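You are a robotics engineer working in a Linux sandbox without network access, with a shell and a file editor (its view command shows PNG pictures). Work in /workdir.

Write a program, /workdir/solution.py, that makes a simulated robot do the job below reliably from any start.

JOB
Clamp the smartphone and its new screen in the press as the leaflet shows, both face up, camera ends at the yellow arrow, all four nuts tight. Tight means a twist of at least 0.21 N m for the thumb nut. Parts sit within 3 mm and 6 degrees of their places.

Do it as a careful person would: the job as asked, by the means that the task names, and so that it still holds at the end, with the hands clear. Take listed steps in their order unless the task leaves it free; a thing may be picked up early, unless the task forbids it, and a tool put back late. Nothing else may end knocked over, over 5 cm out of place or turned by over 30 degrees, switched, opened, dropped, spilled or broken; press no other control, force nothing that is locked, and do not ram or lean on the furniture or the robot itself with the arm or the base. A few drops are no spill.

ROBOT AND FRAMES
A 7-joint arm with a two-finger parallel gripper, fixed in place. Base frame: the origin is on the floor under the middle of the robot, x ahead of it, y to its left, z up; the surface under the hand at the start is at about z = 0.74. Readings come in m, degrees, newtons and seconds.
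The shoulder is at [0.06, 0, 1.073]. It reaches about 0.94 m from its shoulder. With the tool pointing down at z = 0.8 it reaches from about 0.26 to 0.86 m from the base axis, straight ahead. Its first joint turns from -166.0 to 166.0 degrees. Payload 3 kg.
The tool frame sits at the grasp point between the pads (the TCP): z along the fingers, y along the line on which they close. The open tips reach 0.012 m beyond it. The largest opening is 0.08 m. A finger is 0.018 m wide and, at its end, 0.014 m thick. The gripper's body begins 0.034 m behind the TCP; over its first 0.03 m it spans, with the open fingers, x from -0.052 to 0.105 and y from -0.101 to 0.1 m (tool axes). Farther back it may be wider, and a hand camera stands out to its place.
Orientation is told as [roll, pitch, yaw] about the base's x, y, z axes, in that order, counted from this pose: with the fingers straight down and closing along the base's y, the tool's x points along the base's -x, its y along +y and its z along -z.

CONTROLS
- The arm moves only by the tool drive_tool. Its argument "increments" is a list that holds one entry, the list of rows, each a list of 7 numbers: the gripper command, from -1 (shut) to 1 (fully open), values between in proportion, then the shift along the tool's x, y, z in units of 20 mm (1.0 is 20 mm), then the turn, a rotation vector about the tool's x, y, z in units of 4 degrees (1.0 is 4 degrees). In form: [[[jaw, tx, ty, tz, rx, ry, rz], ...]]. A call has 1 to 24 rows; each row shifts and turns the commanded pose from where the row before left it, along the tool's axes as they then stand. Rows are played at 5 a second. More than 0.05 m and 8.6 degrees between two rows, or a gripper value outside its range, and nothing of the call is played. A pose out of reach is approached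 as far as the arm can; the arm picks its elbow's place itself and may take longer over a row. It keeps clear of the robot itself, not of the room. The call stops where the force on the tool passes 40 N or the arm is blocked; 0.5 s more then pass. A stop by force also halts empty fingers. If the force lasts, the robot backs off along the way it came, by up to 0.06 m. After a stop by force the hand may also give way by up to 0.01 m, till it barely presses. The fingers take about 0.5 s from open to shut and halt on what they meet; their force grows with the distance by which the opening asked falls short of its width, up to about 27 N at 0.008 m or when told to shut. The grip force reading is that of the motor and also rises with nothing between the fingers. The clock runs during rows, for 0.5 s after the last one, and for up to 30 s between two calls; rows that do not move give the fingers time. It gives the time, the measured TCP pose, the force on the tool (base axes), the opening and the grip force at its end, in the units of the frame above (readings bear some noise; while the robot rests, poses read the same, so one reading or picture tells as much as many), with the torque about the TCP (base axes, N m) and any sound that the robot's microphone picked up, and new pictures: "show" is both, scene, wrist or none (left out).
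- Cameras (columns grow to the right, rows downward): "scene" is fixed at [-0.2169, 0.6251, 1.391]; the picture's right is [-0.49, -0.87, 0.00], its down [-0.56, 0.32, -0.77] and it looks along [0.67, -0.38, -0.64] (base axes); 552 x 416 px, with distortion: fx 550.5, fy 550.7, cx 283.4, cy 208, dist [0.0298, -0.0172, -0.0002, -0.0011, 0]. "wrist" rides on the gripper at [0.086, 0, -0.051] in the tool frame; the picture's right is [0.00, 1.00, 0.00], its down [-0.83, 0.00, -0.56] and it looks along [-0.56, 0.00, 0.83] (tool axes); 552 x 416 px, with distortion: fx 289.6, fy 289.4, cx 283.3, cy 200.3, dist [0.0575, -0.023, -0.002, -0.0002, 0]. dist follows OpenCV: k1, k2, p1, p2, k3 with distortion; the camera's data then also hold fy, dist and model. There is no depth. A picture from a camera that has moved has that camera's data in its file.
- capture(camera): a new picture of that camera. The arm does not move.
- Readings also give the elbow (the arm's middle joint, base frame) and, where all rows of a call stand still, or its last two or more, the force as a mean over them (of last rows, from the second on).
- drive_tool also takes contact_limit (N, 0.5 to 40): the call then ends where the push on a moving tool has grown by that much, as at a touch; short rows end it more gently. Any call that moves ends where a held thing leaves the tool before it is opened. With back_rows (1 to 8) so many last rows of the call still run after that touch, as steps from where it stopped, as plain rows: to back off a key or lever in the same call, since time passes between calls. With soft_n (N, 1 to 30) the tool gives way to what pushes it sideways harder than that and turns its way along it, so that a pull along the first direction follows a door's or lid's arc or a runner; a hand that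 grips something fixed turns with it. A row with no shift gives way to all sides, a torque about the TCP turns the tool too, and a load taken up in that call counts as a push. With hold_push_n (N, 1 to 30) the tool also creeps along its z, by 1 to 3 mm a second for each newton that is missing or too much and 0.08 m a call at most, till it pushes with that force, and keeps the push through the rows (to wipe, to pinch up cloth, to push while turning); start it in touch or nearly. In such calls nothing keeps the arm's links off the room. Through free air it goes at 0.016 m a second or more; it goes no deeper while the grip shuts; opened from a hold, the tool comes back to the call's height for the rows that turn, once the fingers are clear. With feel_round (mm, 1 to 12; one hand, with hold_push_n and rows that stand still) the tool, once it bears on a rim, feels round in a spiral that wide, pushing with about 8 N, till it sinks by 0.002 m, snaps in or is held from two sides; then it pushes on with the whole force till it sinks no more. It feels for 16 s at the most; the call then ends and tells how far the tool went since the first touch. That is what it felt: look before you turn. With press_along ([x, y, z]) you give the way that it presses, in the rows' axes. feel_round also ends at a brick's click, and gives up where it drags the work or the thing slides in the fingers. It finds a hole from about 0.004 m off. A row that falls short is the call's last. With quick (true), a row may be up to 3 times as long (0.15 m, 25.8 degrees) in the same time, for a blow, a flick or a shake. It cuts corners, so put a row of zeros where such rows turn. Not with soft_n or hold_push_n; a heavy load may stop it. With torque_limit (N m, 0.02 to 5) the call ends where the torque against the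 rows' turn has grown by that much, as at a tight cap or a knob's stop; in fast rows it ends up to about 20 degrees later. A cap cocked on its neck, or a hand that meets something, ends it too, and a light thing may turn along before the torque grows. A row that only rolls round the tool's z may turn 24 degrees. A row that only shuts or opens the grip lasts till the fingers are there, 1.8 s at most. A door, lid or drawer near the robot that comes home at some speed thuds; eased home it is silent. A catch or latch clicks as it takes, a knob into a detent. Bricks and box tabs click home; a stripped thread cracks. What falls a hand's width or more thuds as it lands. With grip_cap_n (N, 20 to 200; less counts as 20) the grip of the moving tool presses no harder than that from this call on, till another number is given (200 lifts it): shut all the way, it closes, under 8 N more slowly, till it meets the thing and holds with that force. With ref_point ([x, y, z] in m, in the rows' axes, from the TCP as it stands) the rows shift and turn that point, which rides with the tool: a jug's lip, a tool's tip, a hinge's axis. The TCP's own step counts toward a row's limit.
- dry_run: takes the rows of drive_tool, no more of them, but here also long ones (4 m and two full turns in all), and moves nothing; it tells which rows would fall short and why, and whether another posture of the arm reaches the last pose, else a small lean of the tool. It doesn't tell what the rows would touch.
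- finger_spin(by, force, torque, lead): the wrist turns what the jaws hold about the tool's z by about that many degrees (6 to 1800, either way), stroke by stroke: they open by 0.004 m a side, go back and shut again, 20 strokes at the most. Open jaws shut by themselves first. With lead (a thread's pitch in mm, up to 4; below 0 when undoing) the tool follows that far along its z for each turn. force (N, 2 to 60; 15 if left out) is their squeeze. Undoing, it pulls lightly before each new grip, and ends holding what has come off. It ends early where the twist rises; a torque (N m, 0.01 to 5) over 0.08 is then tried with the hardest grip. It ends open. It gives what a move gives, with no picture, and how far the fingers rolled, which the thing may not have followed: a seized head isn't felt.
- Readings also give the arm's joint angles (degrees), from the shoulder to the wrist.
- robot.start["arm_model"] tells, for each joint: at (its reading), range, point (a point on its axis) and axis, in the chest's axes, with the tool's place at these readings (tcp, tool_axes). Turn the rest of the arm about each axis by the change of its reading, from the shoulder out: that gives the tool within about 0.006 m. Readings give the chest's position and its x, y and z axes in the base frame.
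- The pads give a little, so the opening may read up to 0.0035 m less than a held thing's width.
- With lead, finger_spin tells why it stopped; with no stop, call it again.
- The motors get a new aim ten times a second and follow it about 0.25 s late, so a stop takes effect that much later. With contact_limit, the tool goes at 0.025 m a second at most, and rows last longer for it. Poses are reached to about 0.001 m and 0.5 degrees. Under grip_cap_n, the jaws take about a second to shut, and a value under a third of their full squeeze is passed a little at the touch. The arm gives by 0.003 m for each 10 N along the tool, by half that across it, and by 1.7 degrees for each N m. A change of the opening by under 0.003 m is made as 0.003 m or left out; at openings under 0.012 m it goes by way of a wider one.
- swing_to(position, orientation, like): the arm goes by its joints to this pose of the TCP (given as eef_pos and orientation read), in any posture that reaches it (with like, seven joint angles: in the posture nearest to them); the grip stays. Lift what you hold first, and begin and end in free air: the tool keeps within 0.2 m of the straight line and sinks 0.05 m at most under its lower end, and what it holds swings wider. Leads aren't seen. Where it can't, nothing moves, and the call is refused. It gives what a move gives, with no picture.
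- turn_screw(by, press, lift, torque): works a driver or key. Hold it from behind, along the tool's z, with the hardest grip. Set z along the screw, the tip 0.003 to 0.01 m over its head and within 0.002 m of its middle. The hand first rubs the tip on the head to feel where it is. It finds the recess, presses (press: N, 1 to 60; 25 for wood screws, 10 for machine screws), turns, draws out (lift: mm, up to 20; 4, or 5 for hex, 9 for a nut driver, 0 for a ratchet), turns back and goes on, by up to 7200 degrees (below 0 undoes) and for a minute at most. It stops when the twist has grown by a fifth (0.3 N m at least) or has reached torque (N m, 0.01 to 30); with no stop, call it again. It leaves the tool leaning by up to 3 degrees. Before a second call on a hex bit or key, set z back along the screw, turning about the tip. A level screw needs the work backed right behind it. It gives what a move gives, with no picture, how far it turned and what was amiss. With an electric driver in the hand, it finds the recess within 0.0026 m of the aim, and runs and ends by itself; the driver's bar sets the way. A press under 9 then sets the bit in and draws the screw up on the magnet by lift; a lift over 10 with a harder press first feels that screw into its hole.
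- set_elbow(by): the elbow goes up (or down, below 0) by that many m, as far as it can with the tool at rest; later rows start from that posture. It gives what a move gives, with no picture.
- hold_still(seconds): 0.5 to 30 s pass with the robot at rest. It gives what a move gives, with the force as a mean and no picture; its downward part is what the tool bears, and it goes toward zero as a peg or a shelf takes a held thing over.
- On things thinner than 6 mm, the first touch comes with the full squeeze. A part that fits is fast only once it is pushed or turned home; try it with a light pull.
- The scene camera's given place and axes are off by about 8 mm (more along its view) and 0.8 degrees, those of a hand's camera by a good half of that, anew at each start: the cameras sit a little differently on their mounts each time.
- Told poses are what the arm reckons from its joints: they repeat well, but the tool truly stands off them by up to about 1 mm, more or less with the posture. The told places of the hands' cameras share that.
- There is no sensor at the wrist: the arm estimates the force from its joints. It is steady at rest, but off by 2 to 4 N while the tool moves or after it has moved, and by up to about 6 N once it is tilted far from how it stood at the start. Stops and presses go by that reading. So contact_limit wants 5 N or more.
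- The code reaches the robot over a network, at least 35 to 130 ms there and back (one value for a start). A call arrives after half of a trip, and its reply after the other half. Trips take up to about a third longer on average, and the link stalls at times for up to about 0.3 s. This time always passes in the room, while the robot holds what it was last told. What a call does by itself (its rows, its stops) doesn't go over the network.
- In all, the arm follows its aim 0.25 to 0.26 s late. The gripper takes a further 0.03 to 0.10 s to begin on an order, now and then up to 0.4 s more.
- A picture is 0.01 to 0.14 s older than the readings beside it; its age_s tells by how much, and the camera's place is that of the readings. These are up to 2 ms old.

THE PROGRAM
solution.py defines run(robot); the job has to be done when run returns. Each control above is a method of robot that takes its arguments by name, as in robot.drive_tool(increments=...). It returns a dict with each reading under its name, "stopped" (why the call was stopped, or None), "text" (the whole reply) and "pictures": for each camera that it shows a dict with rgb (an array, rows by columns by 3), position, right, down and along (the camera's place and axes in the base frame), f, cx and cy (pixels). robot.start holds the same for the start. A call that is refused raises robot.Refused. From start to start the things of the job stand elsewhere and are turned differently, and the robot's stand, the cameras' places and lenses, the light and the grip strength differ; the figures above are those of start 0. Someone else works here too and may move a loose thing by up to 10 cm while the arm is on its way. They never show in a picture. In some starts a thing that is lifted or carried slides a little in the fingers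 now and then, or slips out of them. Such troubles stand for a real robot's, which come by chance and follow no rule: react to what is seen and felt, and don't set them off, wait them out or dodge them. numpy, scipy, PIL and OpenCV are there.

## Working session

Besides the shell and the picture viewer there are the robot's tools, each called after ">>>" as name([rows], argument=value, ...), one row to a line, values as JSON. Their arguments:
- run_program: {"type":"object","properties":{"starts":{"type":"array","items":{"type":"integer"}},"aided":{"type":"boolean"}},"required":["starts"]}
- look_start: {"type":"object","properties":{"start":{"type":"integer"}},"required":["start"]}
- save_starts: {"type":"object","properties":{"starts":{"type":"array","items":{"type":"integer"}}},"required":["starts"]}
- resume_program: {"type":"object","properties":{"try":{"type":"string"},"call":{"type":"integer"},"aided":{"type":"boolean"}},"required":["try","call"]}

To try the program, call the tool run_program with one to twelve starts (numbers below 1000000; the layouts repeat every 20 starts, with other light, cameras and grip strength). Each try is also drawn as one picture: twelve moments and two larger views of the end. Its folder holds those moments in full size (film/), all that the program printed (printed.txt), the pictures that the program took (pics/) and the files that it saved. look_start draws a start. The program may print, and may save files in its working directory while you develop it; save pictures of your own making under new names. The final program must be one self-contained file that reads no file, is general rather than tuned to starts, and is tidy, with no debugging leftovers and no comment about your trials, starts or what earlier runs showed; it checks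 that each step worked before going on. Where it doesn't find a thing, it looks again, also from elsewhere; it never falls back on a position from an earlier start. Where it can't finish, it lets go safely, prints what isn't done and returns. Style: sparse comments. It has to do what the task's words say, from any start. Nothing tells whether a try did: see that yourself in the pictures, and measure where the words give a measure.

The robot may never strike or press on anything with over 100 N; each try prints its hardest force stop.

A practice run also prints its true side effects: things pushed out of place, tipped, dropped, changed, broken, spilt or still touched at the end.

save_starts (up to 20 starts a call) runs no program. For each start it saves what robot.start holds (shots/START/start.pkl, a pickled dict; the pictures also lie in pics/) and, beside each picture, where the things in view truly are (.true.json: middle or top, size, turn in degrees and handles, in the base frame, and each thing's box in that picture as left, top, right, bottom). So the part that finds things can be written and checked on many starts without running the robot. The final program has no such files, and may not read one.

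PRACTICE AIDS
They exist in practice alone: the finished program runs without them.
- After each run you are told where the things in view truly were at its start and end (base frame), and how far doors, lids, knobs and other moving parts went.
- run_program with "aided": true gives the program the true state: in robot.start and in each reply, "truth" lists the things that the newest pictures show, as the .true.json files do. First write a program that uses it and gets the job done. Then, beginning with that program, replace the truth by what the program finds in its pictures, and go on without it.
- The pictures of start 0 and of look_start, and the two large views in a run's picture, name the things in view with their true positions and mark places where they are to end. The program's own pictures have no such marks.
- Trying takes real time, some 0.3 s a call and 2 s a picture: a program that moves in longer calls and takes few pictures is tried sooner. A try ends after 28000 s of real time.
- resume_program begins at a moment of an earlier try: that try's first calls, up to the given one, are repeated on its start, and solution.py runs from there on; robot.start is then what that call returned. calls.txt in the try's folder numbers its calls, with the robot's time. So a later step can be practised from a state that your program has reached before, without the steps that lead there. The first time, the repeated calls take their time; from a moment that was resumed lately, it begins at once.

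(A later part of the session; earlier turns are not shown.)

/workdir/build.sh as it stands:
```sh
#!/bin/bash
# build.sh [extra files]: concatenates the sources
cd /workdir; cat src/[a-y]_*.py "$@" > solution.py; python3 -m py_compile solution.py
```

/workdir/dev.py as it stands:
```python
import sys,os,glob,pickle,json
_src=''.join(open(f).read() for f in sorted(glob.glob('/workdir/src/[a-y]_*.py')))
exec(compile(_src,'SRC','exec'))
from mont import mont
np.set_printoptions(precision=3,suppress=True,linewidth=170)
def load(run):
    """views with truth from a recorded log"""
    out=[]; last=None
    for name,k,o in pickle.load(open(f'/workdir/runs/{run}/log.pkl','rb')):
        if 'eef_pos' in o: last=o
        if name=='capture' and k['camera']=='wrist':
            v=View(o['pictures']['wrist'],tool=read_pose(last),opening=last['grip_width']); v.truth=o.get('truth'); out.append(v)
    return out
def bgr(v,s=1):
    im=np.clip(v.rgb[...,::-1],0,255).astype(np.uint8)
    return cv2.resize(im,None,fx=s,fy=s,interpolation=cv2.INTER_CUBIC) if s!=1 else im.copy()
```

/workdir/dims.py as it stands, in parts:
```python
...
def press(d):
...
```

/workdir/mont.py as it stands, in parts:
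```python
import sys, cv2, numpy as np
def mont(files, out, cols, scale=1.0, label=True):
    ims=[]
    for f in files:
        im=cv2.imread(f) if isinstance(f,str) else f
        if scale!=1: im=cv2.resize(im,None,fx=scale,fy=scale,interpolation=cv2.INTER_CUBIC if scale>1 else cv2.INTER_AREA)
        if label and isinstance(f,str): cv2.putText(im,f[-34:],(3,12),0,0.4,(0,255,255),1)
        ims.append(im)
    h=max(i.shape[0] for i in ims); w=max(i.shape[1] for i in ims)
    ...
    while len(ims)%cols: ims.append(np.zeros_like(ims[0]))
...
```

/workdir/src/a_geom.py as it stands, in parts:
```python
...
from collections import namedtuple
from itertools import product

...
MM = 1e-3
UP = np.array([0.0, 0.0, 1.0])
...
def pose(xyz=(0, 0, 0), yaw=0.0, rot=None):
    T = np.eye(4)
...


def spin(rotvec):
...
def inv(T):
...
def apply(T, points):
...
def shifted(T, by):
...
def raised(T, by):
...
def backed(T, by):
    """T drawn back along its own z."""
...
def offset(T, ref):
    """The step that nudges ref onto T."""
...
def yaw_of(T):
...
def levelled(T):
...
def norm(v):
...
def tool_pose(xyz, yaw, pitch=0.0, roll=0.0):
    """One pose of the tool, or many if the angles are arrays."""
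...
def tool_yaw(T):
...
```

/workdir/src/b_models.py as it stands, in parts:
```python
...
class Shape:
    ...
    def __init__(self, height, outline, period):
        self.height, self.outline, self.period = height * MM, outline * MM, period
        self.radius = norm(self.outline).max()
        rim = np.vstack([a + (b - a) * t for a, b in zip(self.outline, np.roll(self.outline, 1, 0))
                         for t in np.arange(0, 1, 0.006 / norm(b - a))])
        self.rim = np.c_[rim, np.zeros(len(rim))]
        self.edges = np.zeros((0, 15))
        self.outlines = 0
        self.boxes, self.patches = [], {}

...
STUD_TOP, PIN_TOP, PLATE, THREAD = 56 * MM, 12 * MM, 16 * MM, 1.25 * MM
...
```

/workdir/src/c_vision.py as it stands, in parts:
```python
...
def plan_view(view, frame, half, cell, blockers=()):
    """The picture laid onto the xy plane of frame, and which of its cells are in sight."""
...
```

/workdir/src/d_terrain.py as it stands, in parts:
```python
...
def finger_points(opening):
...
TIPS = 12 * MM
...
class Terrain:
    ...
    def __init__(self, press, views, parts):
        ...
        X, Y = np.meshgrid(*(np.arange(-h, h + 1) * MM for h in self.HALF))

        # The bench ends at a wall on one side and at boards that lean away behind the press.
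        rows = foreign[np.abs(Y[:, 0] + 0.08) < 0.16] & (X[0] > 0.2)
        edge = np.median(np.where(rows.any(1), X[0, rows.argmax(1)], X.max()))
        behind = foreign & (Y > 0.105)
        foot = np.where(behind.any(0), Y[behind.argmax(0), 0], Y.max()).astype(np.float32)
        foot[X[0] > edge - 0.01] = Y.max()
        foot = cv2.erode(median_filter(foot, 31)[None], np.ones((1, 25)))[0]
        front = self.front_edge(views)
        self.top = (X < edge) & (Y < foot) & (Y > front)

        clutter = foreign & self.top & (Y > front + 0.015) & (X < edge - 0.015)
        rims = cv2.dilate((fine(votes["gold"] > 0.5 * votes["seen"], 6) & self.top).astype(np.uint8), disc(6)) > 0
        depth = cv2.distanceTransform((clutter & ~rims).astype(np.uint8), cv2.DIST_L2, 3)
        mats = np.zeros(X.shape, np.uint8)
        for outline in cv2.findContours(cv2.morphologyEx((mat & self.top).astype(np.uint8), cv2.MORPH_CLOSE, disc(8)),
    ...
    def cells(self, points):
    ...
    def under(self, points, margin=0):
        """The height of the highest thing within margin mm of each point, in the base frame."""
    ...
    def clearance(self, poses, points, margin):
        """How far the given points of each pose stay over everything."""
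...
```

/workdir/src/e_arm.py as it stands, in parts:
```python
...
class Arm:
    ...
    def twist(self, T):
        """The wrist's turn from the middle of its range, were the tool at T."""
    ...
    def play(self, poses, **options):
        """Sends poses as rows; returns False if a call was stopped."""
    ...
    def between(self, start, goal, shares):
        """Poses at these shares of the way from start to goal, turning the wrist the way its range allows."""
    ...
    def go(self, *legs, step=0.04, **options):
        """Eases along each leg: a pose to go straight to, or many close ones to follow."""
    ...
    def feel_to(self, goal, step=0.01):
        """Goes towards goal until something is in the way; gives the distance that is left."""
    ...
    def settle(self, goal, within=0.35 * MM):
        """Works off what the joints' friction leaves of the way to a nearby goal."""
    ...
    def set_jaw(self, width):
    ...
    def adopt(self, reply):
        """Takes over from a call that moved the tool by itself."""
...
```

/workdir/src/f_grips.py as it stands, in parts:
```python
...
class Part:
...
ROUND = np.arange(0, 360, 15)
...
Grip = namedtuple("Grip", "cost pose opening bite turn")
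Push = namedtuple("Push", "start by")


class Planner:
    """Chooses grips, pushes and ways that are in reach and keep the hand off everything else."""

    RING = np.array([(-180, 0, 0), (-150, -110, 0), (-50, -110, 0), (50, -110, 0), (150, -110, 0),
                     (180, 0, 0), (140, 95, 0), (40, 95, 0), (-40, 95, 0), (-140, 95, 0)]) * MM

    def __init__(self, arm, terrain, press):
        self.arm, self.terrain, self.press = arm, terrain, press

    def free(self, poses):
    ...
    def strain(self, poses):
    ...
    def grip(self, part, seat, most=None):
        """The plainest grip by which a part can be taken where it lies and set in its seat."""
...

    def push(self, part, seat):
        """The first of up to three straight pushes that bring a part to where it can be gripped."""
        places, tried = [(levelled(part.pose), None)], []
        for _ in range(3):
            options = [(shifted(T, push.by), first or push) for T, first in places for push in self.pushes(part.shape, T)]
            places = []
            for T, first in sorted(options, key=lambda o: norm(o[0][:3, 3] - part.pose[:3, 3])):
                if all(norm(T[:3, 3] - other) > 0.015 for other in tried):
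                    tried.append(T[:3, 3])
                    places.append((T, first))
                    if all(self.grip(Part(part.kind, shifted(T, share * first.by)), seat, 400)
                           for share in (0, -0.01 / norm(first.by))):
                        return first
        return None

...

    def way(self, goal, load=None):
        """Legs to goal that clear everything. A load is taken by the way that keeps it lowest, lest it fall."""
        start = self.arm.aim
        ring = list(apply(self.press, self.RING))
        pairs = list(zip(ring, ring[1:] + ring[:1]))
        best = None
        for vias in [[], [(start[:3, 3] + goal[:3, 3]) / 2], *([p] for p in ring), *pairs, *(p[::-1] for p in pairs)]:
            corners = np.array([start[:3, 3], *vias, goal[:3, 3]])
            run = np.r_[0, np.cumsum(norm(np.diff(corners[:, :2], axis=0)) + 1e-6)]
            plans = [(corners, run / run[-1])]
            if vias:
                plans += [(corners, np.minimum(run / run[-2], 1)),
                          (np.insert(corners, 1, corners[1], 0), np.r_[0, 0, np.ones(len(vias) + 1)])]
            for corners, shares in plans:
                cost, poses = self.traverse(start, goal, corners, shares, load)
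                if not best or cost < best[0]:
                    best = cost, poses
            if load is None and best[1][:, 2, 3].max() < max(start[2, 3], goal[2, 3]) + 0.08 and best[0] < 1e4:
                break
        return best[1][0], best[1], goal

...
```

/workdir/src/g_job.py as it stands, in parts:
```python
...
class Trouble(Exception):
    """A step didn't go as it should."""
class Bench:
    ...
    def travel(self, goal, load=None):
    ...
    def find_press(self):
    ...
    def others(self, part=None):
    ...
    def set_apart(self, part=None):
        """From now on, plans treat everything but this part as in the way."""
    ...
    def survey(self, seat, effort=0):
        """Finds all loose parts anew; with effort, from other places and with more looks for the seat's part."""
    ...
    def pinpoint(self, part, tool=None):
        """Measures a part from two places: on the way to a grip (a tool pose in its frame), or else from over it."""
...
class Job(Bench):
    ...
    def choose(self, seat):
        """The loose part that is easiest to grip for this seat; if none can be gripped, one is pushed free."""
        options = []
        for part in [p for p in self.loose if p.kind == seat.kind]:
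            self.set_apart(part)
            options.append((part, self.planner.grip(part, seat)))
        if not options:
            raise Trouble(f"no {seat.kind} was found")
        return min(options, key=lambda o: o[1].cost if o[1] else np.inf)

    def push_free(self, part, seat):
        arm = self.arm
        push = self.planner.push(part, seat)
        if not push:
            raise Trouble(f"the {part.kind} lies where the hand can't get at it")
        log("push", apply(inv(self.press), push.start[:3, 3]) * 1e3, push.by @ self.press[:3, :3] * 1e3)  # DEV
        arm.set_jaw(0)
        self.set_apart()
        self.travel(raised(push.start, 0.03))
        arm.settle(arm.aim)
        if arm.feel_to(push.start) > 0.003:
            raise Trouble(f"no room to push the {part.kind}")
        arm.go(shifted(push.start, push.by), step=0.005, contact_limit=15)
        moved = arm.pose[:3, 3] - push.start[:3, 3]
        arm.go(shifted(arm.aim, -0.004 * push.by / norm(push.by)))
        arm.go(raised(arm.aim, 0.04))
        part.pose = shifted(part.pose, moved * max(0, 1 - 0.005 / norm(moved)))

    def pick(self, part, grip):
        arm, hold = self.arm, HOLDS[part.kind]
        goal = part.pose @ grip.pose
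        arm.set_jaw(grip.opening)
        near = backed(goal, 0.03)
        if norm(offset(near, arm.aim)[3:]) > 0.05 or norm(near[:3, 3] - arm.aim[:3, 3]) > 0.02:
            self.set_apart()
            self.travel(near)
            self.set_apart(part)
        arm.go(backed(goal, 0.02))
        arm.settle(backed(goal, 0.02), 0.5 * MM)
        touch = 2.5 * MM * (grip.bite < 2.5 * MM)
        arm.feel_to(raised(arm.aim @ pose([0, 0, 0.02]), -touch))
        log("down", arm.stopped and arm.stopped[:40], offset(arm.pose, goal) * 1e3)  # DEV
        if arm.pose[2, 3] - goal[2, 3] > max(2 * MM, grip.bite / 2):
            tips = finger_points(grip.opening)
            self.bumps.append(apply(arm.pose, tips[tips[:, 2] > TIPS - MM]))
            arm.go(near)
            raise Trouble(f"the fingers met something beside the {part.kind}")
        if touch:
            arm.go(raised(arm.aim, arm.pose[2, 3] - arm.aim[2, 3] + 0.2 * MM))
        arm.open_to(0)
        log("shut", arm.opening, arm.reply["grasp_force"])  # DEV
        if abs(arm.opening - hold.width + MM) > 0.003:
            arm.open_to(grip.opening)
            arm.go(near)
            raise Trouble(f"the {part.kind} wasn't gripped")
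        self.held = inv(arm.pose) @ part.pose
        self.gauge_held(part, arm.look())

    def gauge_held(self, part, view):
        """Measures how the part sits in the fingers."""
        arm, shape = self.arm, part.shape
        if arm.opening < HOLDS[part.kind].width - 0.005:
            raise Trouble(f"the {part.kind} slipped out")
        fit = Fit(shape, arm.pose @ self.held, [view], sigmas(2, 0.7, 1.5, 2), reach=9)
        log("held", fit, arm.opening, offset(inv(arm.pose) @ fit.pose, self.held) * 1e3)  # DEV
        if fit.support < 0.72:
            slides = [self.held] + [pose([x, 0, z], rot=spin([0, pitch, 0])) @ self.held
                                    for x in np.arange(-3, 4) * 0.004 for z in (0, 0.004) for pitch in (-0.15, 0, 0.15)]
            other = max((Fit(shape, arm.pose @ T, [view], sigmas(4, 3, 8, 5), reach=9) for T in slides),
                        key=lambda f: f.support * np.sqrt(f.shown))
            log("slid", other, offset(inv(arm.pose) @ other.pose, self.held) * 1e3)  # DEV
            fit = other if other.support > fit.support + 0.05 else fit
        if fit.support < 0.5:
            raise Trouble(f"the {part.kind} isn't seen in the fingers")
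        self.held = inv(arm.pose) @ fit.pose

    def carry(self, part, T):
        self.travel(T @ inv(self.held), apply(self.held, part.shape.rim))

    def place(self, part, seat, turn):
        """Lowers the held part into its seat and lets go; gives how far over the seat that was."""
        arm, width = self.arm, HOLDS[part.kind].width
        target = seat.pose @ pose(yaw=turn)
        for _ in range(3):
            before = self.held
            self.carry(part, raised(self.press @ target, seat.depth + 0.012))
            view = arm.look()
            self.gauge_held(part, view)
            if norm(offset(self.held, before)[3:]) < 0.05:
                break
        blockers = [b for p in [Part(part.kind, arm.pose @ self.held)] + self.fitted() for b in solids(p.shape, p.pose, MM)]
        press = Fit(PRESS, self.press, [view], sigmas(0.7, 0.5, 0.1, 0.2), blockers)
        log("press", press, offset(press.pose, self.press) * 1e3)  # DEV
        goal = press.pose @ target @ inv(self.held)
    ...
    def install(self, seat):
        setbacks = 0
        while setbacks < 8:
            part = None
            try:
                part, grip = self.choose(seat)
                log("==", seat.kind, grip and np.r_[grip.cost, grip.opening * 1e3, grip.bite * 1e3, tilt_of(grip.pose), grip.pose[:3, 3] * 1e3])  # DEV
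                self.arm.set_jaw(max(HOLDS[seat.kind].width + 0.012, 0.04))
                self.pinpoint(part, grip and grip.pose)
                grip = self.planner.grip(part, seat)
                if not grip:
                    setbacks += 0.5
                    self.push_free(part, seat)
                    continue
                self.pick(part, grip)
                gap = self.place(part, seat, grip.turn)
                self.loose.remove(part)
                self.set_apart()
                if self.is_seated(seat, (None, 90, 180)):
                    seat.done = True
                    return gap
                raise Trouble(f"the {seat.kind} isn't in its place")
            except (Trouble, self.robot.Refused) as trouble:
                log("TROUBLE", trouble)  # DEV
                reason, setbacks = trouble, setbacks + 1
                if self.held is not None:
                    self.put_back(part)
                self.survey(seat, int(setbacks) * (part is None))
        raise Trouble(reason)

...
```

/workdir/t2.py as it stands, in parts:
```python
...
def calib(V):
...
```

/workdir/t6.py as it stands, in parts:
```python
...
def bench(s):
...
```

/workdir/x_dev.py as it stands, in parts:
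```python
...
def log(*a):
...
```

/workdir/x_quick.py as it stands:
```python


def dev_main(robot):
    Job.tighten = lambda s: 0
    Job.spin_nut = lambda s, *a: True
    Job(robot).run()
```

View /workdir/v/a.png

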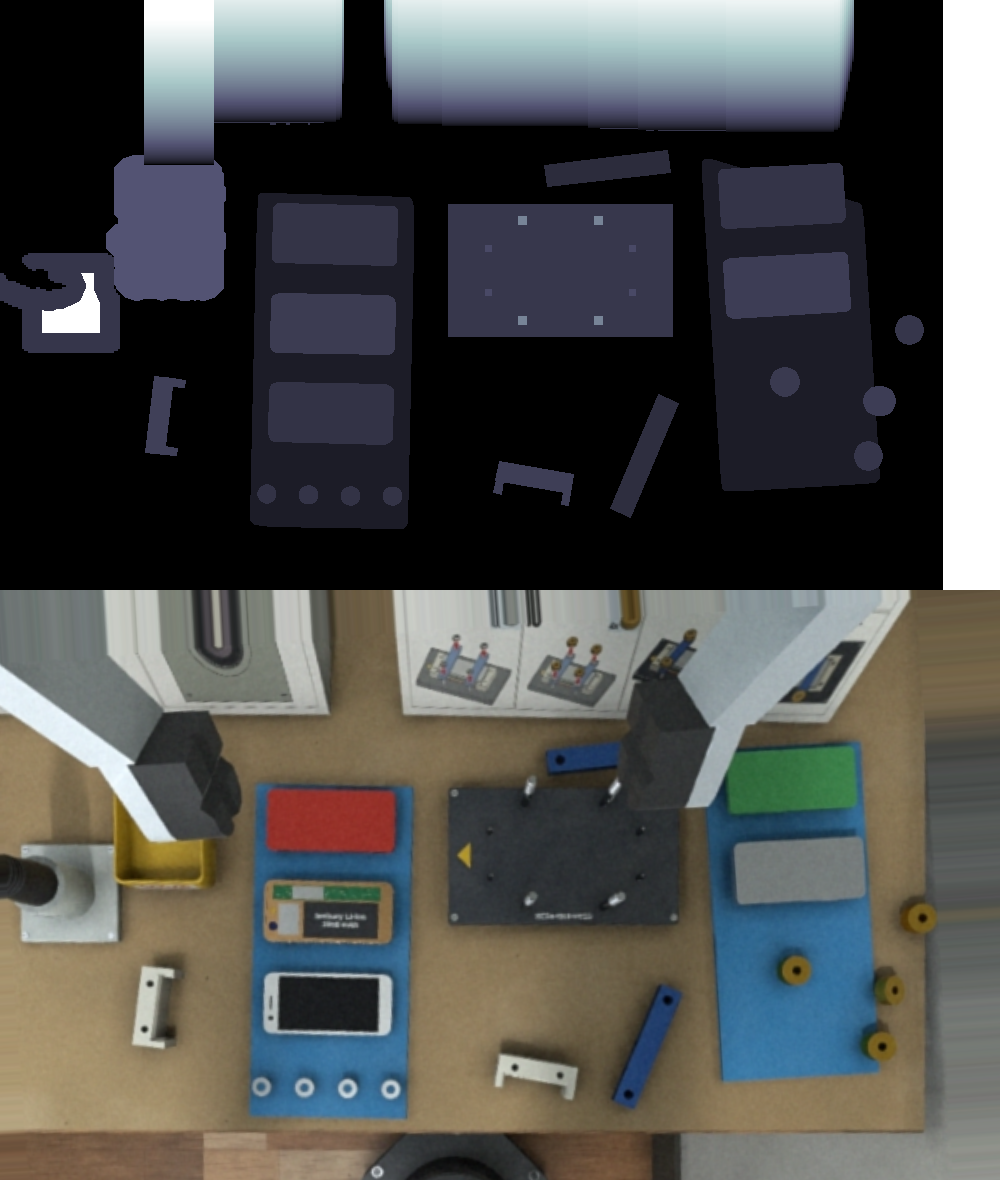

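```bash
cd /workdir && cat > x_peek.py <<'E'


def dev_main(robot):
    J = Job(robot); J.find_press(); J.survey(J.seats[0]); arm = J.arm
    def truth(kind, T):
        r = robot.capture(camera="wrist")
        t = min((t for t in r["truth"] if kind in t["name"]), key=lambda t: norm(t["centre"] - T[:3, 3]))
        return apply(inv(J.press), t["centre"]) * 1e3, round(t["yaw"] - yaw_of(J.press)), t["tilt"]
    for kind, width, force in (("bar", 0.05, 8), ("fence", 0.02, 8)):
        part = min((p for p in J.loose if p.kind == kind), key=lambda p: norm(apply(inv(J.press), p.pose[:3, 3]) - [0, -0.18, 0]))
        J.pinpoint(part)
        print(truth(kind, part.pose))
        T = min((part.pose @ tool_pose([0, 0, part.shape.height + TIPS], a) for a in (0, 180)), key=lambda T: abs(arm.twist(T)))
        arm.set_jaw(width); J.set_apart(); J.travel(raised(T, 0.02)); arm.settle(arm.aim)
        arm.feel_to(raised(T, -0.004), 0.004); print("touch", offset(arm.pose, T) * 1e3, arm.reply["wrist_force"])
        for step, turn in (([0, 0.03, 0], 0), ([-0.03, 0, 0], 0), ([0, 0, 0], 20)):
            if kind == "bar": arm.go(shifted(arm.aim, J.press[:3, :3] @ step) @ pose(yaw=turn), step=0.005, hold_push_n=force); arm.aim[2, 3] = arm.pose[2, 3] - 0.002
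            else: arm.go(shifted(arm.aim, J.press[:3, :3] @ step) @ pose(yaw=turn), step=0.005)
            print(apply(inv(J.press), arm.pose[:3, 3]) * 1e3, round(tool_yaw(arm.pose) - yaw_of(J.press)), arm.reply["wrist_force"], arm.stopped, truth(kind, arm.pose))
        arm.go(raised(arm.aim, 0.05))
E
./build.sh x_dev.py x_peek.py
```

```text
(no output)
```

>>> run_program(starts=[55], aided=true)

```text
start 55: the program ran to its end; ended at 90 s after 57 calls; force stops 0; side effects: none; picture: runs/019_start55/film.png
truly, at the start (base frame, m): end fence middle [0.169, 0.566, 0.75], turned 128.0 degrees; end fence middle [0.383, 0.258, 0.75], turned 35.0 degrees; red silicone pad middle [0.417, 0.574, 0.753], turned -46.0 degrees; open smartphone middle [0.353, 0.512, 0.754], turned -46.0 degrees; new screen middle [0.289, 0.451, 0.752], turned -46.0 degrees; green foam pad middle [0.761, 0.286, 0.753], turned -42.0 degrees; pressure block middle [0.702, 0.22, 0.755], turned -42.0 degrees; clamp bar middle [0.657, 0.429, 0.745], turned -128.0 degrees; clamp bar middle [0.481, 0.2, 0.745], turned 112.0 degrees; washer middle [0.186, 0.439, 0.752], turned -46.0 degrees; washer middle [0.215, 0.409, 0.752], turned -46.0 degrees; washer middle [0.244, 0.379, 0.752], turned -46.0 degrees; washer middle [0.274, 0.349, 0.752], turned -46.0 degrees; thumb nut middle [0.633, 0.153, 0.751], turned 59.0 degrees; thumb nut middle [0.757, 0.101, 0.747], turned -45.0 degrees; thumb nut middle [0.639, 0.043, 0.751], turned 117.0 degrees
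truly, at the end (base frame, m): end fence middle [0.169, 0.566, 0.75], turned 128.0 degrees; end fence middle [0.381, 0.258, 0.75], turned 39.0 degrees; red silicone pad middle [0.417, 0.574, 0.753], turned -46.0 degrees; open smartphone middle [0.353, 0.512, 0.754], turned -46.0 degrees; new screen middle [0.289, 0.451, 0.752], turned -46.0 degrees; green foam pad middle [0.761, 0.286, 0.753], turned -42.0 degrees; pressure block middle [0.702, 0.22, 0.755], turned -42.0 degrees; clamp bar middle [0.657, 0.429, 0.745], turned -128.0 degrees; clamp bar middle [0.481, 0.242, 0.745], turned 96.0 degrees; washer middle [0.186, 0.439, 0.752], turned -46.0 degrees; washer middle [0.215, 0.409, 0.752], turned -46.0 degrees; washer middle [0.244, 0.379, 0.752], turned -46.0 degrees; washer middle [0.274, 0.349, 0.752], turned -46.0 degrees; thumb nut middle [0.633, 0.153, 0.751], turned 59.0 degrees; thumb nut middle [0.757, 0.101, 0.747], turned -45.0 degrees; parts mat middle [0.326, 0.487, 0.745], turned -46.0 degrees
(array([  83.64, -185.41,  -10.32]), 157, 0)
touch [ 0.34 -0.08 -0.49 -2.28  0.95 -0.48] [-0.2, 0.0, 0.3]
[  84.46 -155.78    6.38] 157 [0.7, -0.1, 7.9] None (array([  83.68, -155.71,  -10.32]), 157, 0)
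[  54.98 -155.66    6.78] 157 [2.1, -0.8, 7.1] None (array([  54.69, -156.37,  -10.32]), 157, 0)
[  54.76 -155.59    6.78] 137 [1.4, -0.2, 8.0] None (array([  53.99, -155.66,  -10.32]), 141, 0)
(array([ -26.71, -213.53,   -5.32]), 80, 0)
touch [-0.78 -0.27 -0.1   3.86  0.61 -0.87] [1.4, -0.2, 0.3]
[ -26.52 -179.3    16.48] 80 [0.9, 0.9, 1.4] None (array([ -26.71, -212.11,   -5.32]), 80, 0)
[ -56.85 -179.04   16.48] 80 [1.2, 0.1, 1.7] None (array([ -26.71, -212.11,   -5.32]), 80, 0)
[ -56.71 -179.04   16.68] 60 [-1.0, -0.3, 1.2] None (array([ -28.13, -214.94,   -5.32]), 84, 0)
troubles: []
calls 58 real 72 robot 90.3
```

```bash
cd /workdir && cat > t10.py <<'E'
from t6 import *
J=bench(35); T=J.planner.terrain
for seat in J.seats[:8]:
    part,g=J.choose(seat); J.loose.remove(part); seat.done=True
seat=J.seats[8]; part=[p for p in J.loose if p.kind=='bar'][0]; J.set_apart(part)
t=time.time()
for th in (-20,-10,0,10,20):
    print(th)
    for dy in np.arange(30,-31,-10):
        s=''
        for dx in np.arange(-330,81,10):
            P=shifted(levelled(part.pose)@pose(yaw=th),J.press[:3,:3]@[dx*MM,dy*MM,0])
            ok=(T.under(apply(P,part.shape.rim),2)<P[2,3]+2*MM).all()
            s+=' ' if not ok else ('G' if J.planner.grip(Part('bar',P),seat,2000) else '.')
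        print(f'{dy:4d}',s)
print(time.time()-t)
E
python3 t10.py; python3 - <<'E'
import json,glob
for s in (0,15):
  for f in sorted(glob.glob(f'/workdir/shots/{s}/pics/*.true.json'))[:1]:
    d=json.load(open(f)); d=d if isinstance(d,list) else d.get('things',d)
    for t in d:
        if isinstance(t,dict) and ('leaf' in t['name'] or 'mat' in t['name']): print(s,t)
E
```

```text
-20
  30              .                            
  20            .......                        
  10  ...................................      
   0    .................................      
 -10            .                       .      
 -20                                           
 -30                                           
-10
  30            ......                         
  20  ....................................     
  10  ....................................     
   0   ...................................     
 -10   .G.................................     
 -20                                     .     
 -30                                           
0
  30   ....                                    
  20  ..........................               
  10  ...................................      
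   0   ..................................      
 -10                     ................      
 -20                                           
 -30                                           
10
  30      .                                    
  20  .....                                    
  10  ..........................               
   0   .                 .................     
 -10                     ..                    
 -20                                           
 -30                                           
20
  30                                           
  20     ..                                    
  10   .                                       
   0                     ..                    
 -10                                           
 -20                                           
 -30                                           
20.519883632659912
```

```bash
cd /workdir && cat > t11.py <<'E'
from dev import *
for run in ('016_start41','016_start43','016_start51','016_start57','019_start55'):
    L,F=pickle.load(open(f'runs/{run}/log.pkl','rb'))
    P=[f[3] for f in F if f[2]=='press'][3]; seen={}
    for n,k,o in L:
        for t in o.get('truth') or []:
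            if t['name'] not in ('end fence','washer','thumb nut','clamp bar','red silicone pad','open smartphone','new screen','green foam pad','pressure block'): seen[(t['name'],round(t['centre'][0],2))]=t
    for t in seen.values(): print(run[-2:],t['name'],(apply(inv(P),t['centre'])*1e3).round(),t['size'],round(t['yaw']-yaw_of(P)),t['tilt'],t.get('foot_top_z'))
E
python3 t11.py | head -60
```

```text
(no output)
```

```bash
cd /workdir && python3 - <<'E'
import pickle,glob,json
L,F=pickle.load(open('runs/019_start55/log.pkl','rb'))
print({t['name'] for n,k,o in L for t in o.get('truth') or []})
print(glob.glob('shots/*')[:30]); print(glob.glob('shots/15/*'),glob.glob('shots/15/pics/*'))
for f in glob.glob('shots/15/pics/*.true.json'):
    d=json.load(open(f)); print(str(d)[:300])
E
ls runs/019_start55/pics | grep png | head -20
```

```text
{'open smartphone', 'pressure block', 'red silicone pad', 'green foam pad', 'new screen', 'end fence', 'thumb nut', 'clamp bar', 'washer'}
['shots/3', 'shots/8', 'shots/5', 'shots/17', 'shots/9', 'shots/2', 'shots/11', 'shots/13', 'shots/6', 'shots/14', 'shots/19', 'shots/7', 'shots/0', 'shots/10', 'shots/18', 'shots/15', 'shots/12', 'shots/16', 'shots/4', 'shots/1']
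['shots/15/start.pkl', 'shots/15/pics'] ['shots/15/pics/000_wrist.true.json', 'shots/15/pics/000_scene.png', 'shots/15/pics/000_wrist.json', 'shots/15/pics/000_scene.json', 'shots/15/pics/000_scene.true.json', 'shots/15/pics/000_wrist.png']
{'time_s': 0.0, 'things': [{'name': 'end fence', 'centre': [0.169, 0.566, 0.75], 'size': [0.031, 0.076, 0.02], 'yaw': 128.0, 'tilt': 0, 'foot_top_z': [0.74, 0.76]}, {'name': 'end fence', 'centre': [0.383, 0.258, 0.75], 'size': [0.031, 0.076, 0.02], 'yaw': 35.0, 'tilt': 0, 'foot_top_z': [0.74, 0.76],
{'time_s': 0.0, 'things': [{'name': 'end fence', 'centre': [0.169, 0.566, 0.75], 'size': [0.031, 0.076, 0.02], 'yaw': 128.0, 'tilt': 0, 'foot_top_z': [0.74, 0.76], 'box': [146, 333, 195, 378]}, {'name': 'end fence', 'centre': [0.383, 0.258, 0.75], 'size': [0.031, 0.076, 0.02], 'yaw': 35.0, 'tilt': 0
000_scene.png
000_wrist.png
001_wrist.png
003_wrist.png
006_wrist.png
008_wrist.png
011_wrist.png
013_wrist.png
016_wrist.png
018_wrist.png
021_wrist.png
023_wrist.png
026_wrist.png
028_wrist.png
029_wrist.png
040_wrist.png
043_wrist.png
045_wrist.png
049_wrist.png
051_wrist.png
```

```bash
cd /workdir && python3 mont.py v/a.png 3 1 runs/019_start55/pics/00{0_scene,1_wrist,3_wrist,6_wrist}.png runs/019_start55/pics/01{1,3}_wrist.png
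```

```text
(no output)
```

View /workdir/v/a.png

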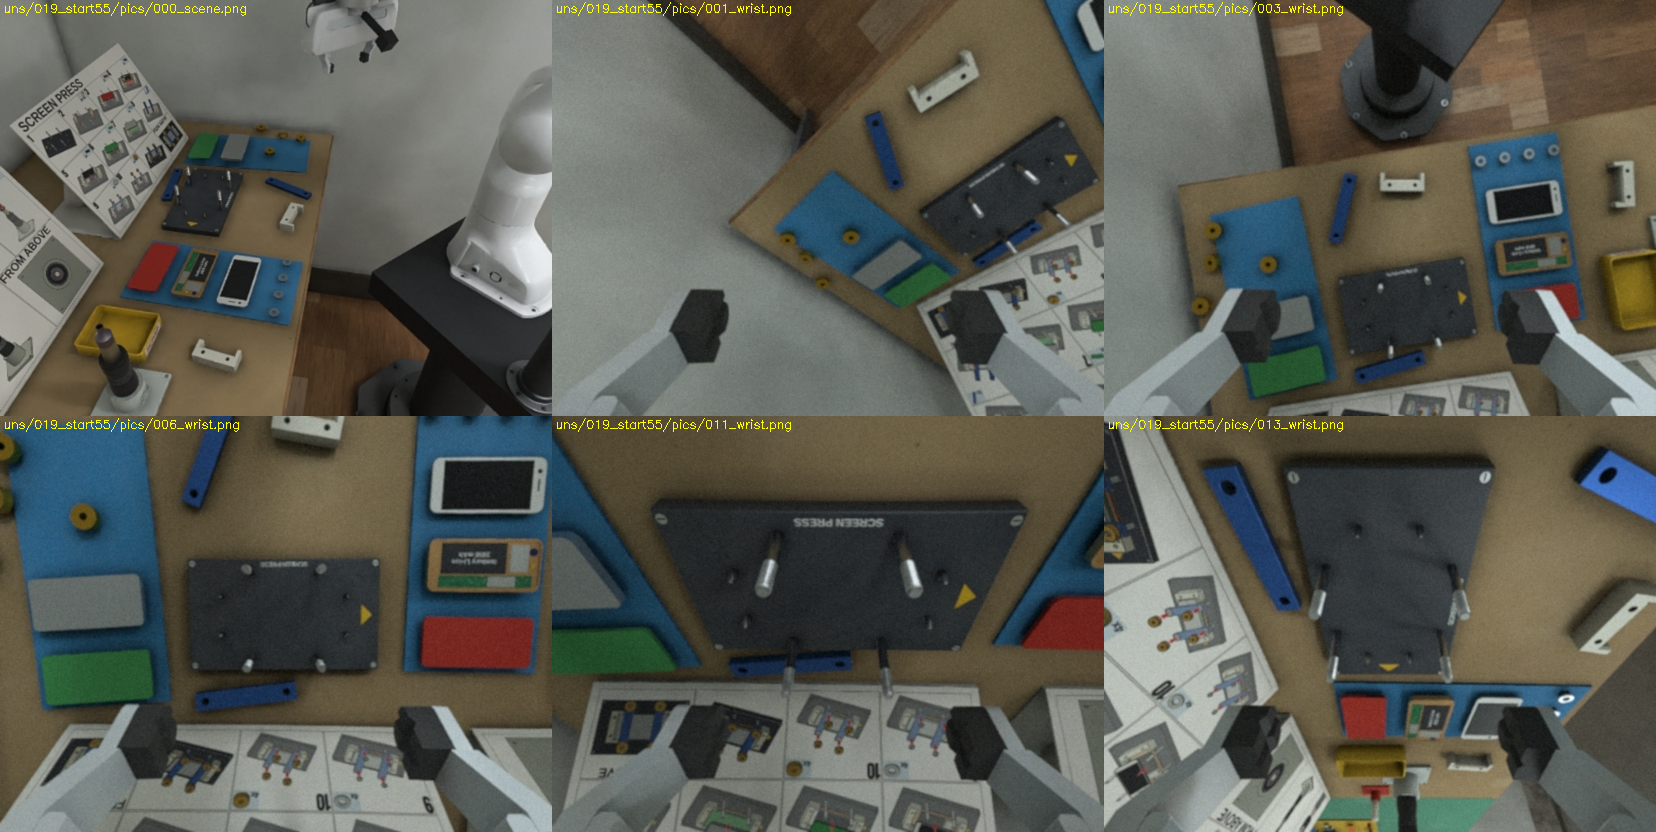

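```bash
cd /workdir && cat > t11.py <<'E'
from t2 import *
from scipy.optimize import minimize
for s in (35,22,27):
    V=load(f'006_start{s}'); mount,press,fits=calib(V)
    tb=shifted(press,-UP*PLATE)
    def imgs(x,X0):
        foot,lean,yaw=x
        F=tb@pose([X0,foot*MM,0],yaw)@pose(rot=spin([np.radians(90-lean),0,0]))@pose([0,0.07,0])
        return [plan_view(v,F,(0.1,0.06),2*MM) for v in V]
    def cost(x,X0=0.03):
        I=imgs(x,X0); c=[]
        for i in range(len(I)):
            for j in range(i):
                m=I[i][1]&I[j][1]
                if m.sum()>1200: c.append(np.corrcoef(I[i][0].mean(-1)[m],I[j][0].mean(-1)[m])[0,1])
        return -np.mean(c) if c else 0
    best=min(((cost((f,l,0)),f,l) for f in range(120,200,8) for l in range(20,56,5)))
    r=minimize(cost,[best[1],best[2],0],method='Nelder-Mead',options=dict(xatol=.2,fatol=1e-3,initial_simplex=np.array([best[1],best[2],0])+np.r_[np.zeros((1,3)),np.diag([4,3,2])]))
    print(s,best,r.x,r.fun)
E
python3 t11.py
```

```text
35 (np.float64(-0.9421794948015779), 136, 30) [135.437  30.113  -0.989] -0.949104666556135
22 (np.float64(-0.9287761760914097), 160, 30) [158.469  30.12    1.698] -0.9622037471234244
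27 (np.float64(-0.9281385356468687), 160, 35) [163.063  28.943  -2.891] -0.9715058253292299
```

```bash
cd /workdir && cat > ed.py <<'E'
def sub(f,a,b):
    f='/workdir/src/'+f; s=open(f).read(); assert s.count(a)==1,(f,a,s.count(a)); open(f,'w').write(s.replace(a,b))
def cut(f,a,b,new):
    """replaces from a up to (not including) b"""
    f='/workdir/src/'+f; s=open(f).read(); assert s.count(a)==1,(a,s.count(a)); i=s.index(a); j=s.index(b,i) if b else len(s); open(f,'w').write(s[:i]+new+s[j:])
E
python3 - <<'E'
from ed import *
sub('a_geom.py','from itertools import product','from heapq import heappop, heappush\nfrom itertools import product')
sub('d_terrain.py','np.ones((1, 25))','np.ones((1, 9))')
sub('f_grips.py','Push = namedtuple("Push", "start by")\n','')
sub('f_grips.py','Chooses grips, pushes and ways','Chooses grips, drags and ways')
cut('f_grips.py','    def push(self, part, seat):','    def way(self','''    def drag(self, part, seat):
        """Tool poses that slide a part, under the fingertips, towards the nearest place where it can be gripped."""
        shape, terrain, start = part.shape, self.terrain, levelled(part.pose)
        yaw, pitch = np.array(np.meshgrid((0, 180) if shape.period else ROUND[::3], (0, -12, 12))).reshape(2, -1)
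        touches = backed(tool_pose(UP * shape.height + np.outer(np.abs(pitch), UP) * 0.15 * MM, yaw, pitch), TIPS)
        fingers = finger_points(shape.spread)
        steps = [(i, j, 0) for i, j in product((-1, 0, 1), repeat=2)] + [(0, 0, -1), (0, 0, 1)] * bool(shape.period)
        queue, seen = [(0, (0, 0, 0), [], np.abs(pitch) / 5, False)], {(0, 0, 0)}
        while queue and len(seen) < 5000:
            length, node, path, costs, could = heappop(queue)
            T = shifted(start @ pose(yaw=10 * node[2]), self.press[:3, :2] @ node[:2] / 100)
            rim = apply(T, shape.rim)
            if path and not ((terrain.under(rim, 2) < T[2, 3] + 2.5 * MM) & terrain.top[terrain.cells(rim)]).all():
                continue
            poses = T @ touches
            costs = np.where(self.free(poses) & (terrain.clearance(poses, fingers, 1) > MM), costs, np.inf)
            if costs.min() == np.inf:
                continue
            can, path = self.grip(Part(part.kind, T), seat, 400) is not None, path + [T]
            if can and could:
                return np.array(path[:14]) @ touches[(costs + self.strain(poses)).argmin()]
            for step in steps:
                after = tuple(np.add(node, step))
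                if after not in seen:
                    seen.add(after)
                    heappush(queue, (length + norm(step) * (0.1 if can else 1), after, path, costs, can))
        return None

''')
sub('b_models.py','''        self.radius = norm(self.outline).max()
''','''        self.radius = norm(self.outline).max()
        self.spread = max(0.0, min(0.04, 2 * self.outline[:, 1].max() - 0.03))
''')
E
cat > t10.py <<'E'
from t6 import *
J=bench(35); T=J.planner.terrain
for seat in J.seats[:8]:
    part,g=J.choose(seat); J.loose.remove(part); seat.done=True
seat=J.seats[8]; part=[p for p in J.loose if p.kind=='bar'][0]; J.set_apart(part)
for _ in range(5):
    t=time.time(); P=J.planner.drag(part,seat); print(time.time()-t)
    if P is None: break
    print([(*(apply(inv(J.press),p[:3,3])[:2]*1e3).round().astype(int).tolist(),round(tool_yaw(inv(J.press)@p))) for p in P])
    part.pose=P[-1]@inv(P[0])@part.pose
    g=J.planner.grip(part,seat)
    if g: print(g); break
E
python3 t10.py
```

```text
2.41361927986145
[(47, 102, 97), (37, 102, 97), (27, 102, 97), (17, 102, 97), (7, 102, 97), (-3, 102, 97), (-13, 102, 97), (-23, 102, 97), (-33, 102, 97), (-43, 102, 97), (-53, 102, 97), (-63, 102, 97), (-73, 102, 97), (-83, 102, 97)]
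1.0447595119476318
[(-83, 102, 97), (-93, 102, 97), (-103, 102, 97), (-113, 102, 97), (-123, 102, 97), (-133, 102, 97), (-143, 102, 97)]
Grip(cost=np.float64(5.284483711108249), pose=array([[ 0.   , -1.   ,  0.   , -0.   ],
       [-1.   ,  0.   ,  0.   ,  0.036],
       [ 0.   ,  0.   , -1.   ,  0.017],
       [ 0.   ,  0.   ,  0.   ,  1.   ]]), opening=np.float64(0.034), bite=np.float64(0.0052368671093957295), turn=np.int64(0))
```

```bash
cd /workdir && python3 - <<'E'
from ed import *
cut('g_job.py','    def push_free(self','    def pick(self','''    def slide(self, part, poses):
        """Presses the fingertips on a part at the first of these poses and takes it along the others."""
        arm = self.arm
        log("slide", apply(inv(self.press), poses[[0, -1], :3, 3]).ravel() * 1e3)  # DEV
        arm.set_jaw(part.shape.spread)
        self.set_apart()
        self.travel(raised(poses[0], 0.02))
        arm.settle(arm.aim)
        arm.feel_to(raised(poses[0], -2 * MM), 0.005)
        if arm.pose[2, 3] < poses[0, 2, 3] + 0.003:
            legs = [arm.between(a, b, [0.5, 1]) for a, b in zip(poses, poses[1:])]
            arm.play(raised(np.vstack([poses[[0, 0, 0]], *legs, poses[-1:]]), arm.aim[2, 3] - poses[0, 2, 3]),
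                     hold_push_n=6, press_along=(-poses[0, 2, :3]).tolist())
            part.pose = raised(arm.pose, poses[0, 2, 3] - arm.pose[2, 3]) @ inv(poses[0]) @ part.pose
        arm.adopt(arm.reply)
        arm.go(raised(arm.aim, 0.04))

''')
sub('g_job.py','''                    setbacks += 0.5
                    self.push_free(part, seat)
                    continue''','''                    setbacks += 0.3
                    path = self.planner.drag(part, seat)
                    if path is None:
                        raise Trouble(f"the {part.kind} lies where the hand can't get at it")
                    self.slide(part, path)
                    continue''')
sub('g_job.py','if none can be gripped, one is pushed free.','the grip is None if there is none.')
sub('g_job.py','''        self.travel(T @ inv(self.held), apply(self.held, part.shape.rim))
''','''        """Takes the held part to T, with room under it for sliding down to the fingertips."""
        sag = max(0, part.shape.height - (inv(self.held) @ [0, 0, TIPS, 1])[2])
        self.travel(T @ inv(self.held), apply(self.held, part.shape.rim - sag * UP))
''')
sub('g_job.py','''            slides = [self.held] + [pose([x, 0, z], rot=spin([0, pitch, 0])) @ self.held
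                                    for x in np.arange(-3, 4) * 0.004 for z in (0, 0.004) for pitch in (-0.15, 0, 0.15)]
''','''            slides = [pose([x, 0, z], rot=spin([0, pitch, 0])) @ self.held for x, z, pitch in
                      product(np.arange(-2, 3) * 0.005, np.arange(0, shape.height, 0.004), (-0.15, 0, 0.15))]
''')
sub('g_job.py','''            self.carry(part, raised(self.press @ target, seat.depth + 0.012))''','''            self.carry(part, raised(self.press @ target, seat.depth + 0.006 + part.shape.height))''')
E
grep -n "def go" -A12 src/e_arm.py | head -5; ./build.sh x_dev.py x_quick.py
```

```text
65:    def go(self, *legs, step=0.04, **options):
66-        """Eases along each leg: a pose to go straight to, or many close ones to follow."""
67-        rows = [self.aim]
68-        for leg in legs:
69-            poses = self.between(rows[-1], leg, np.linspace(0, 1, 200)) if leg.ndim == 2 else leg
```

```bash
cd /workdir && python3 - <<'E'
from ed import *
sub('g_job.py','seat.depth + 0.006 + part.shape.height','seat.depth + 0.015')
E
./build.sh x_dev.py x_quick.py
```

```text
(no output)
```

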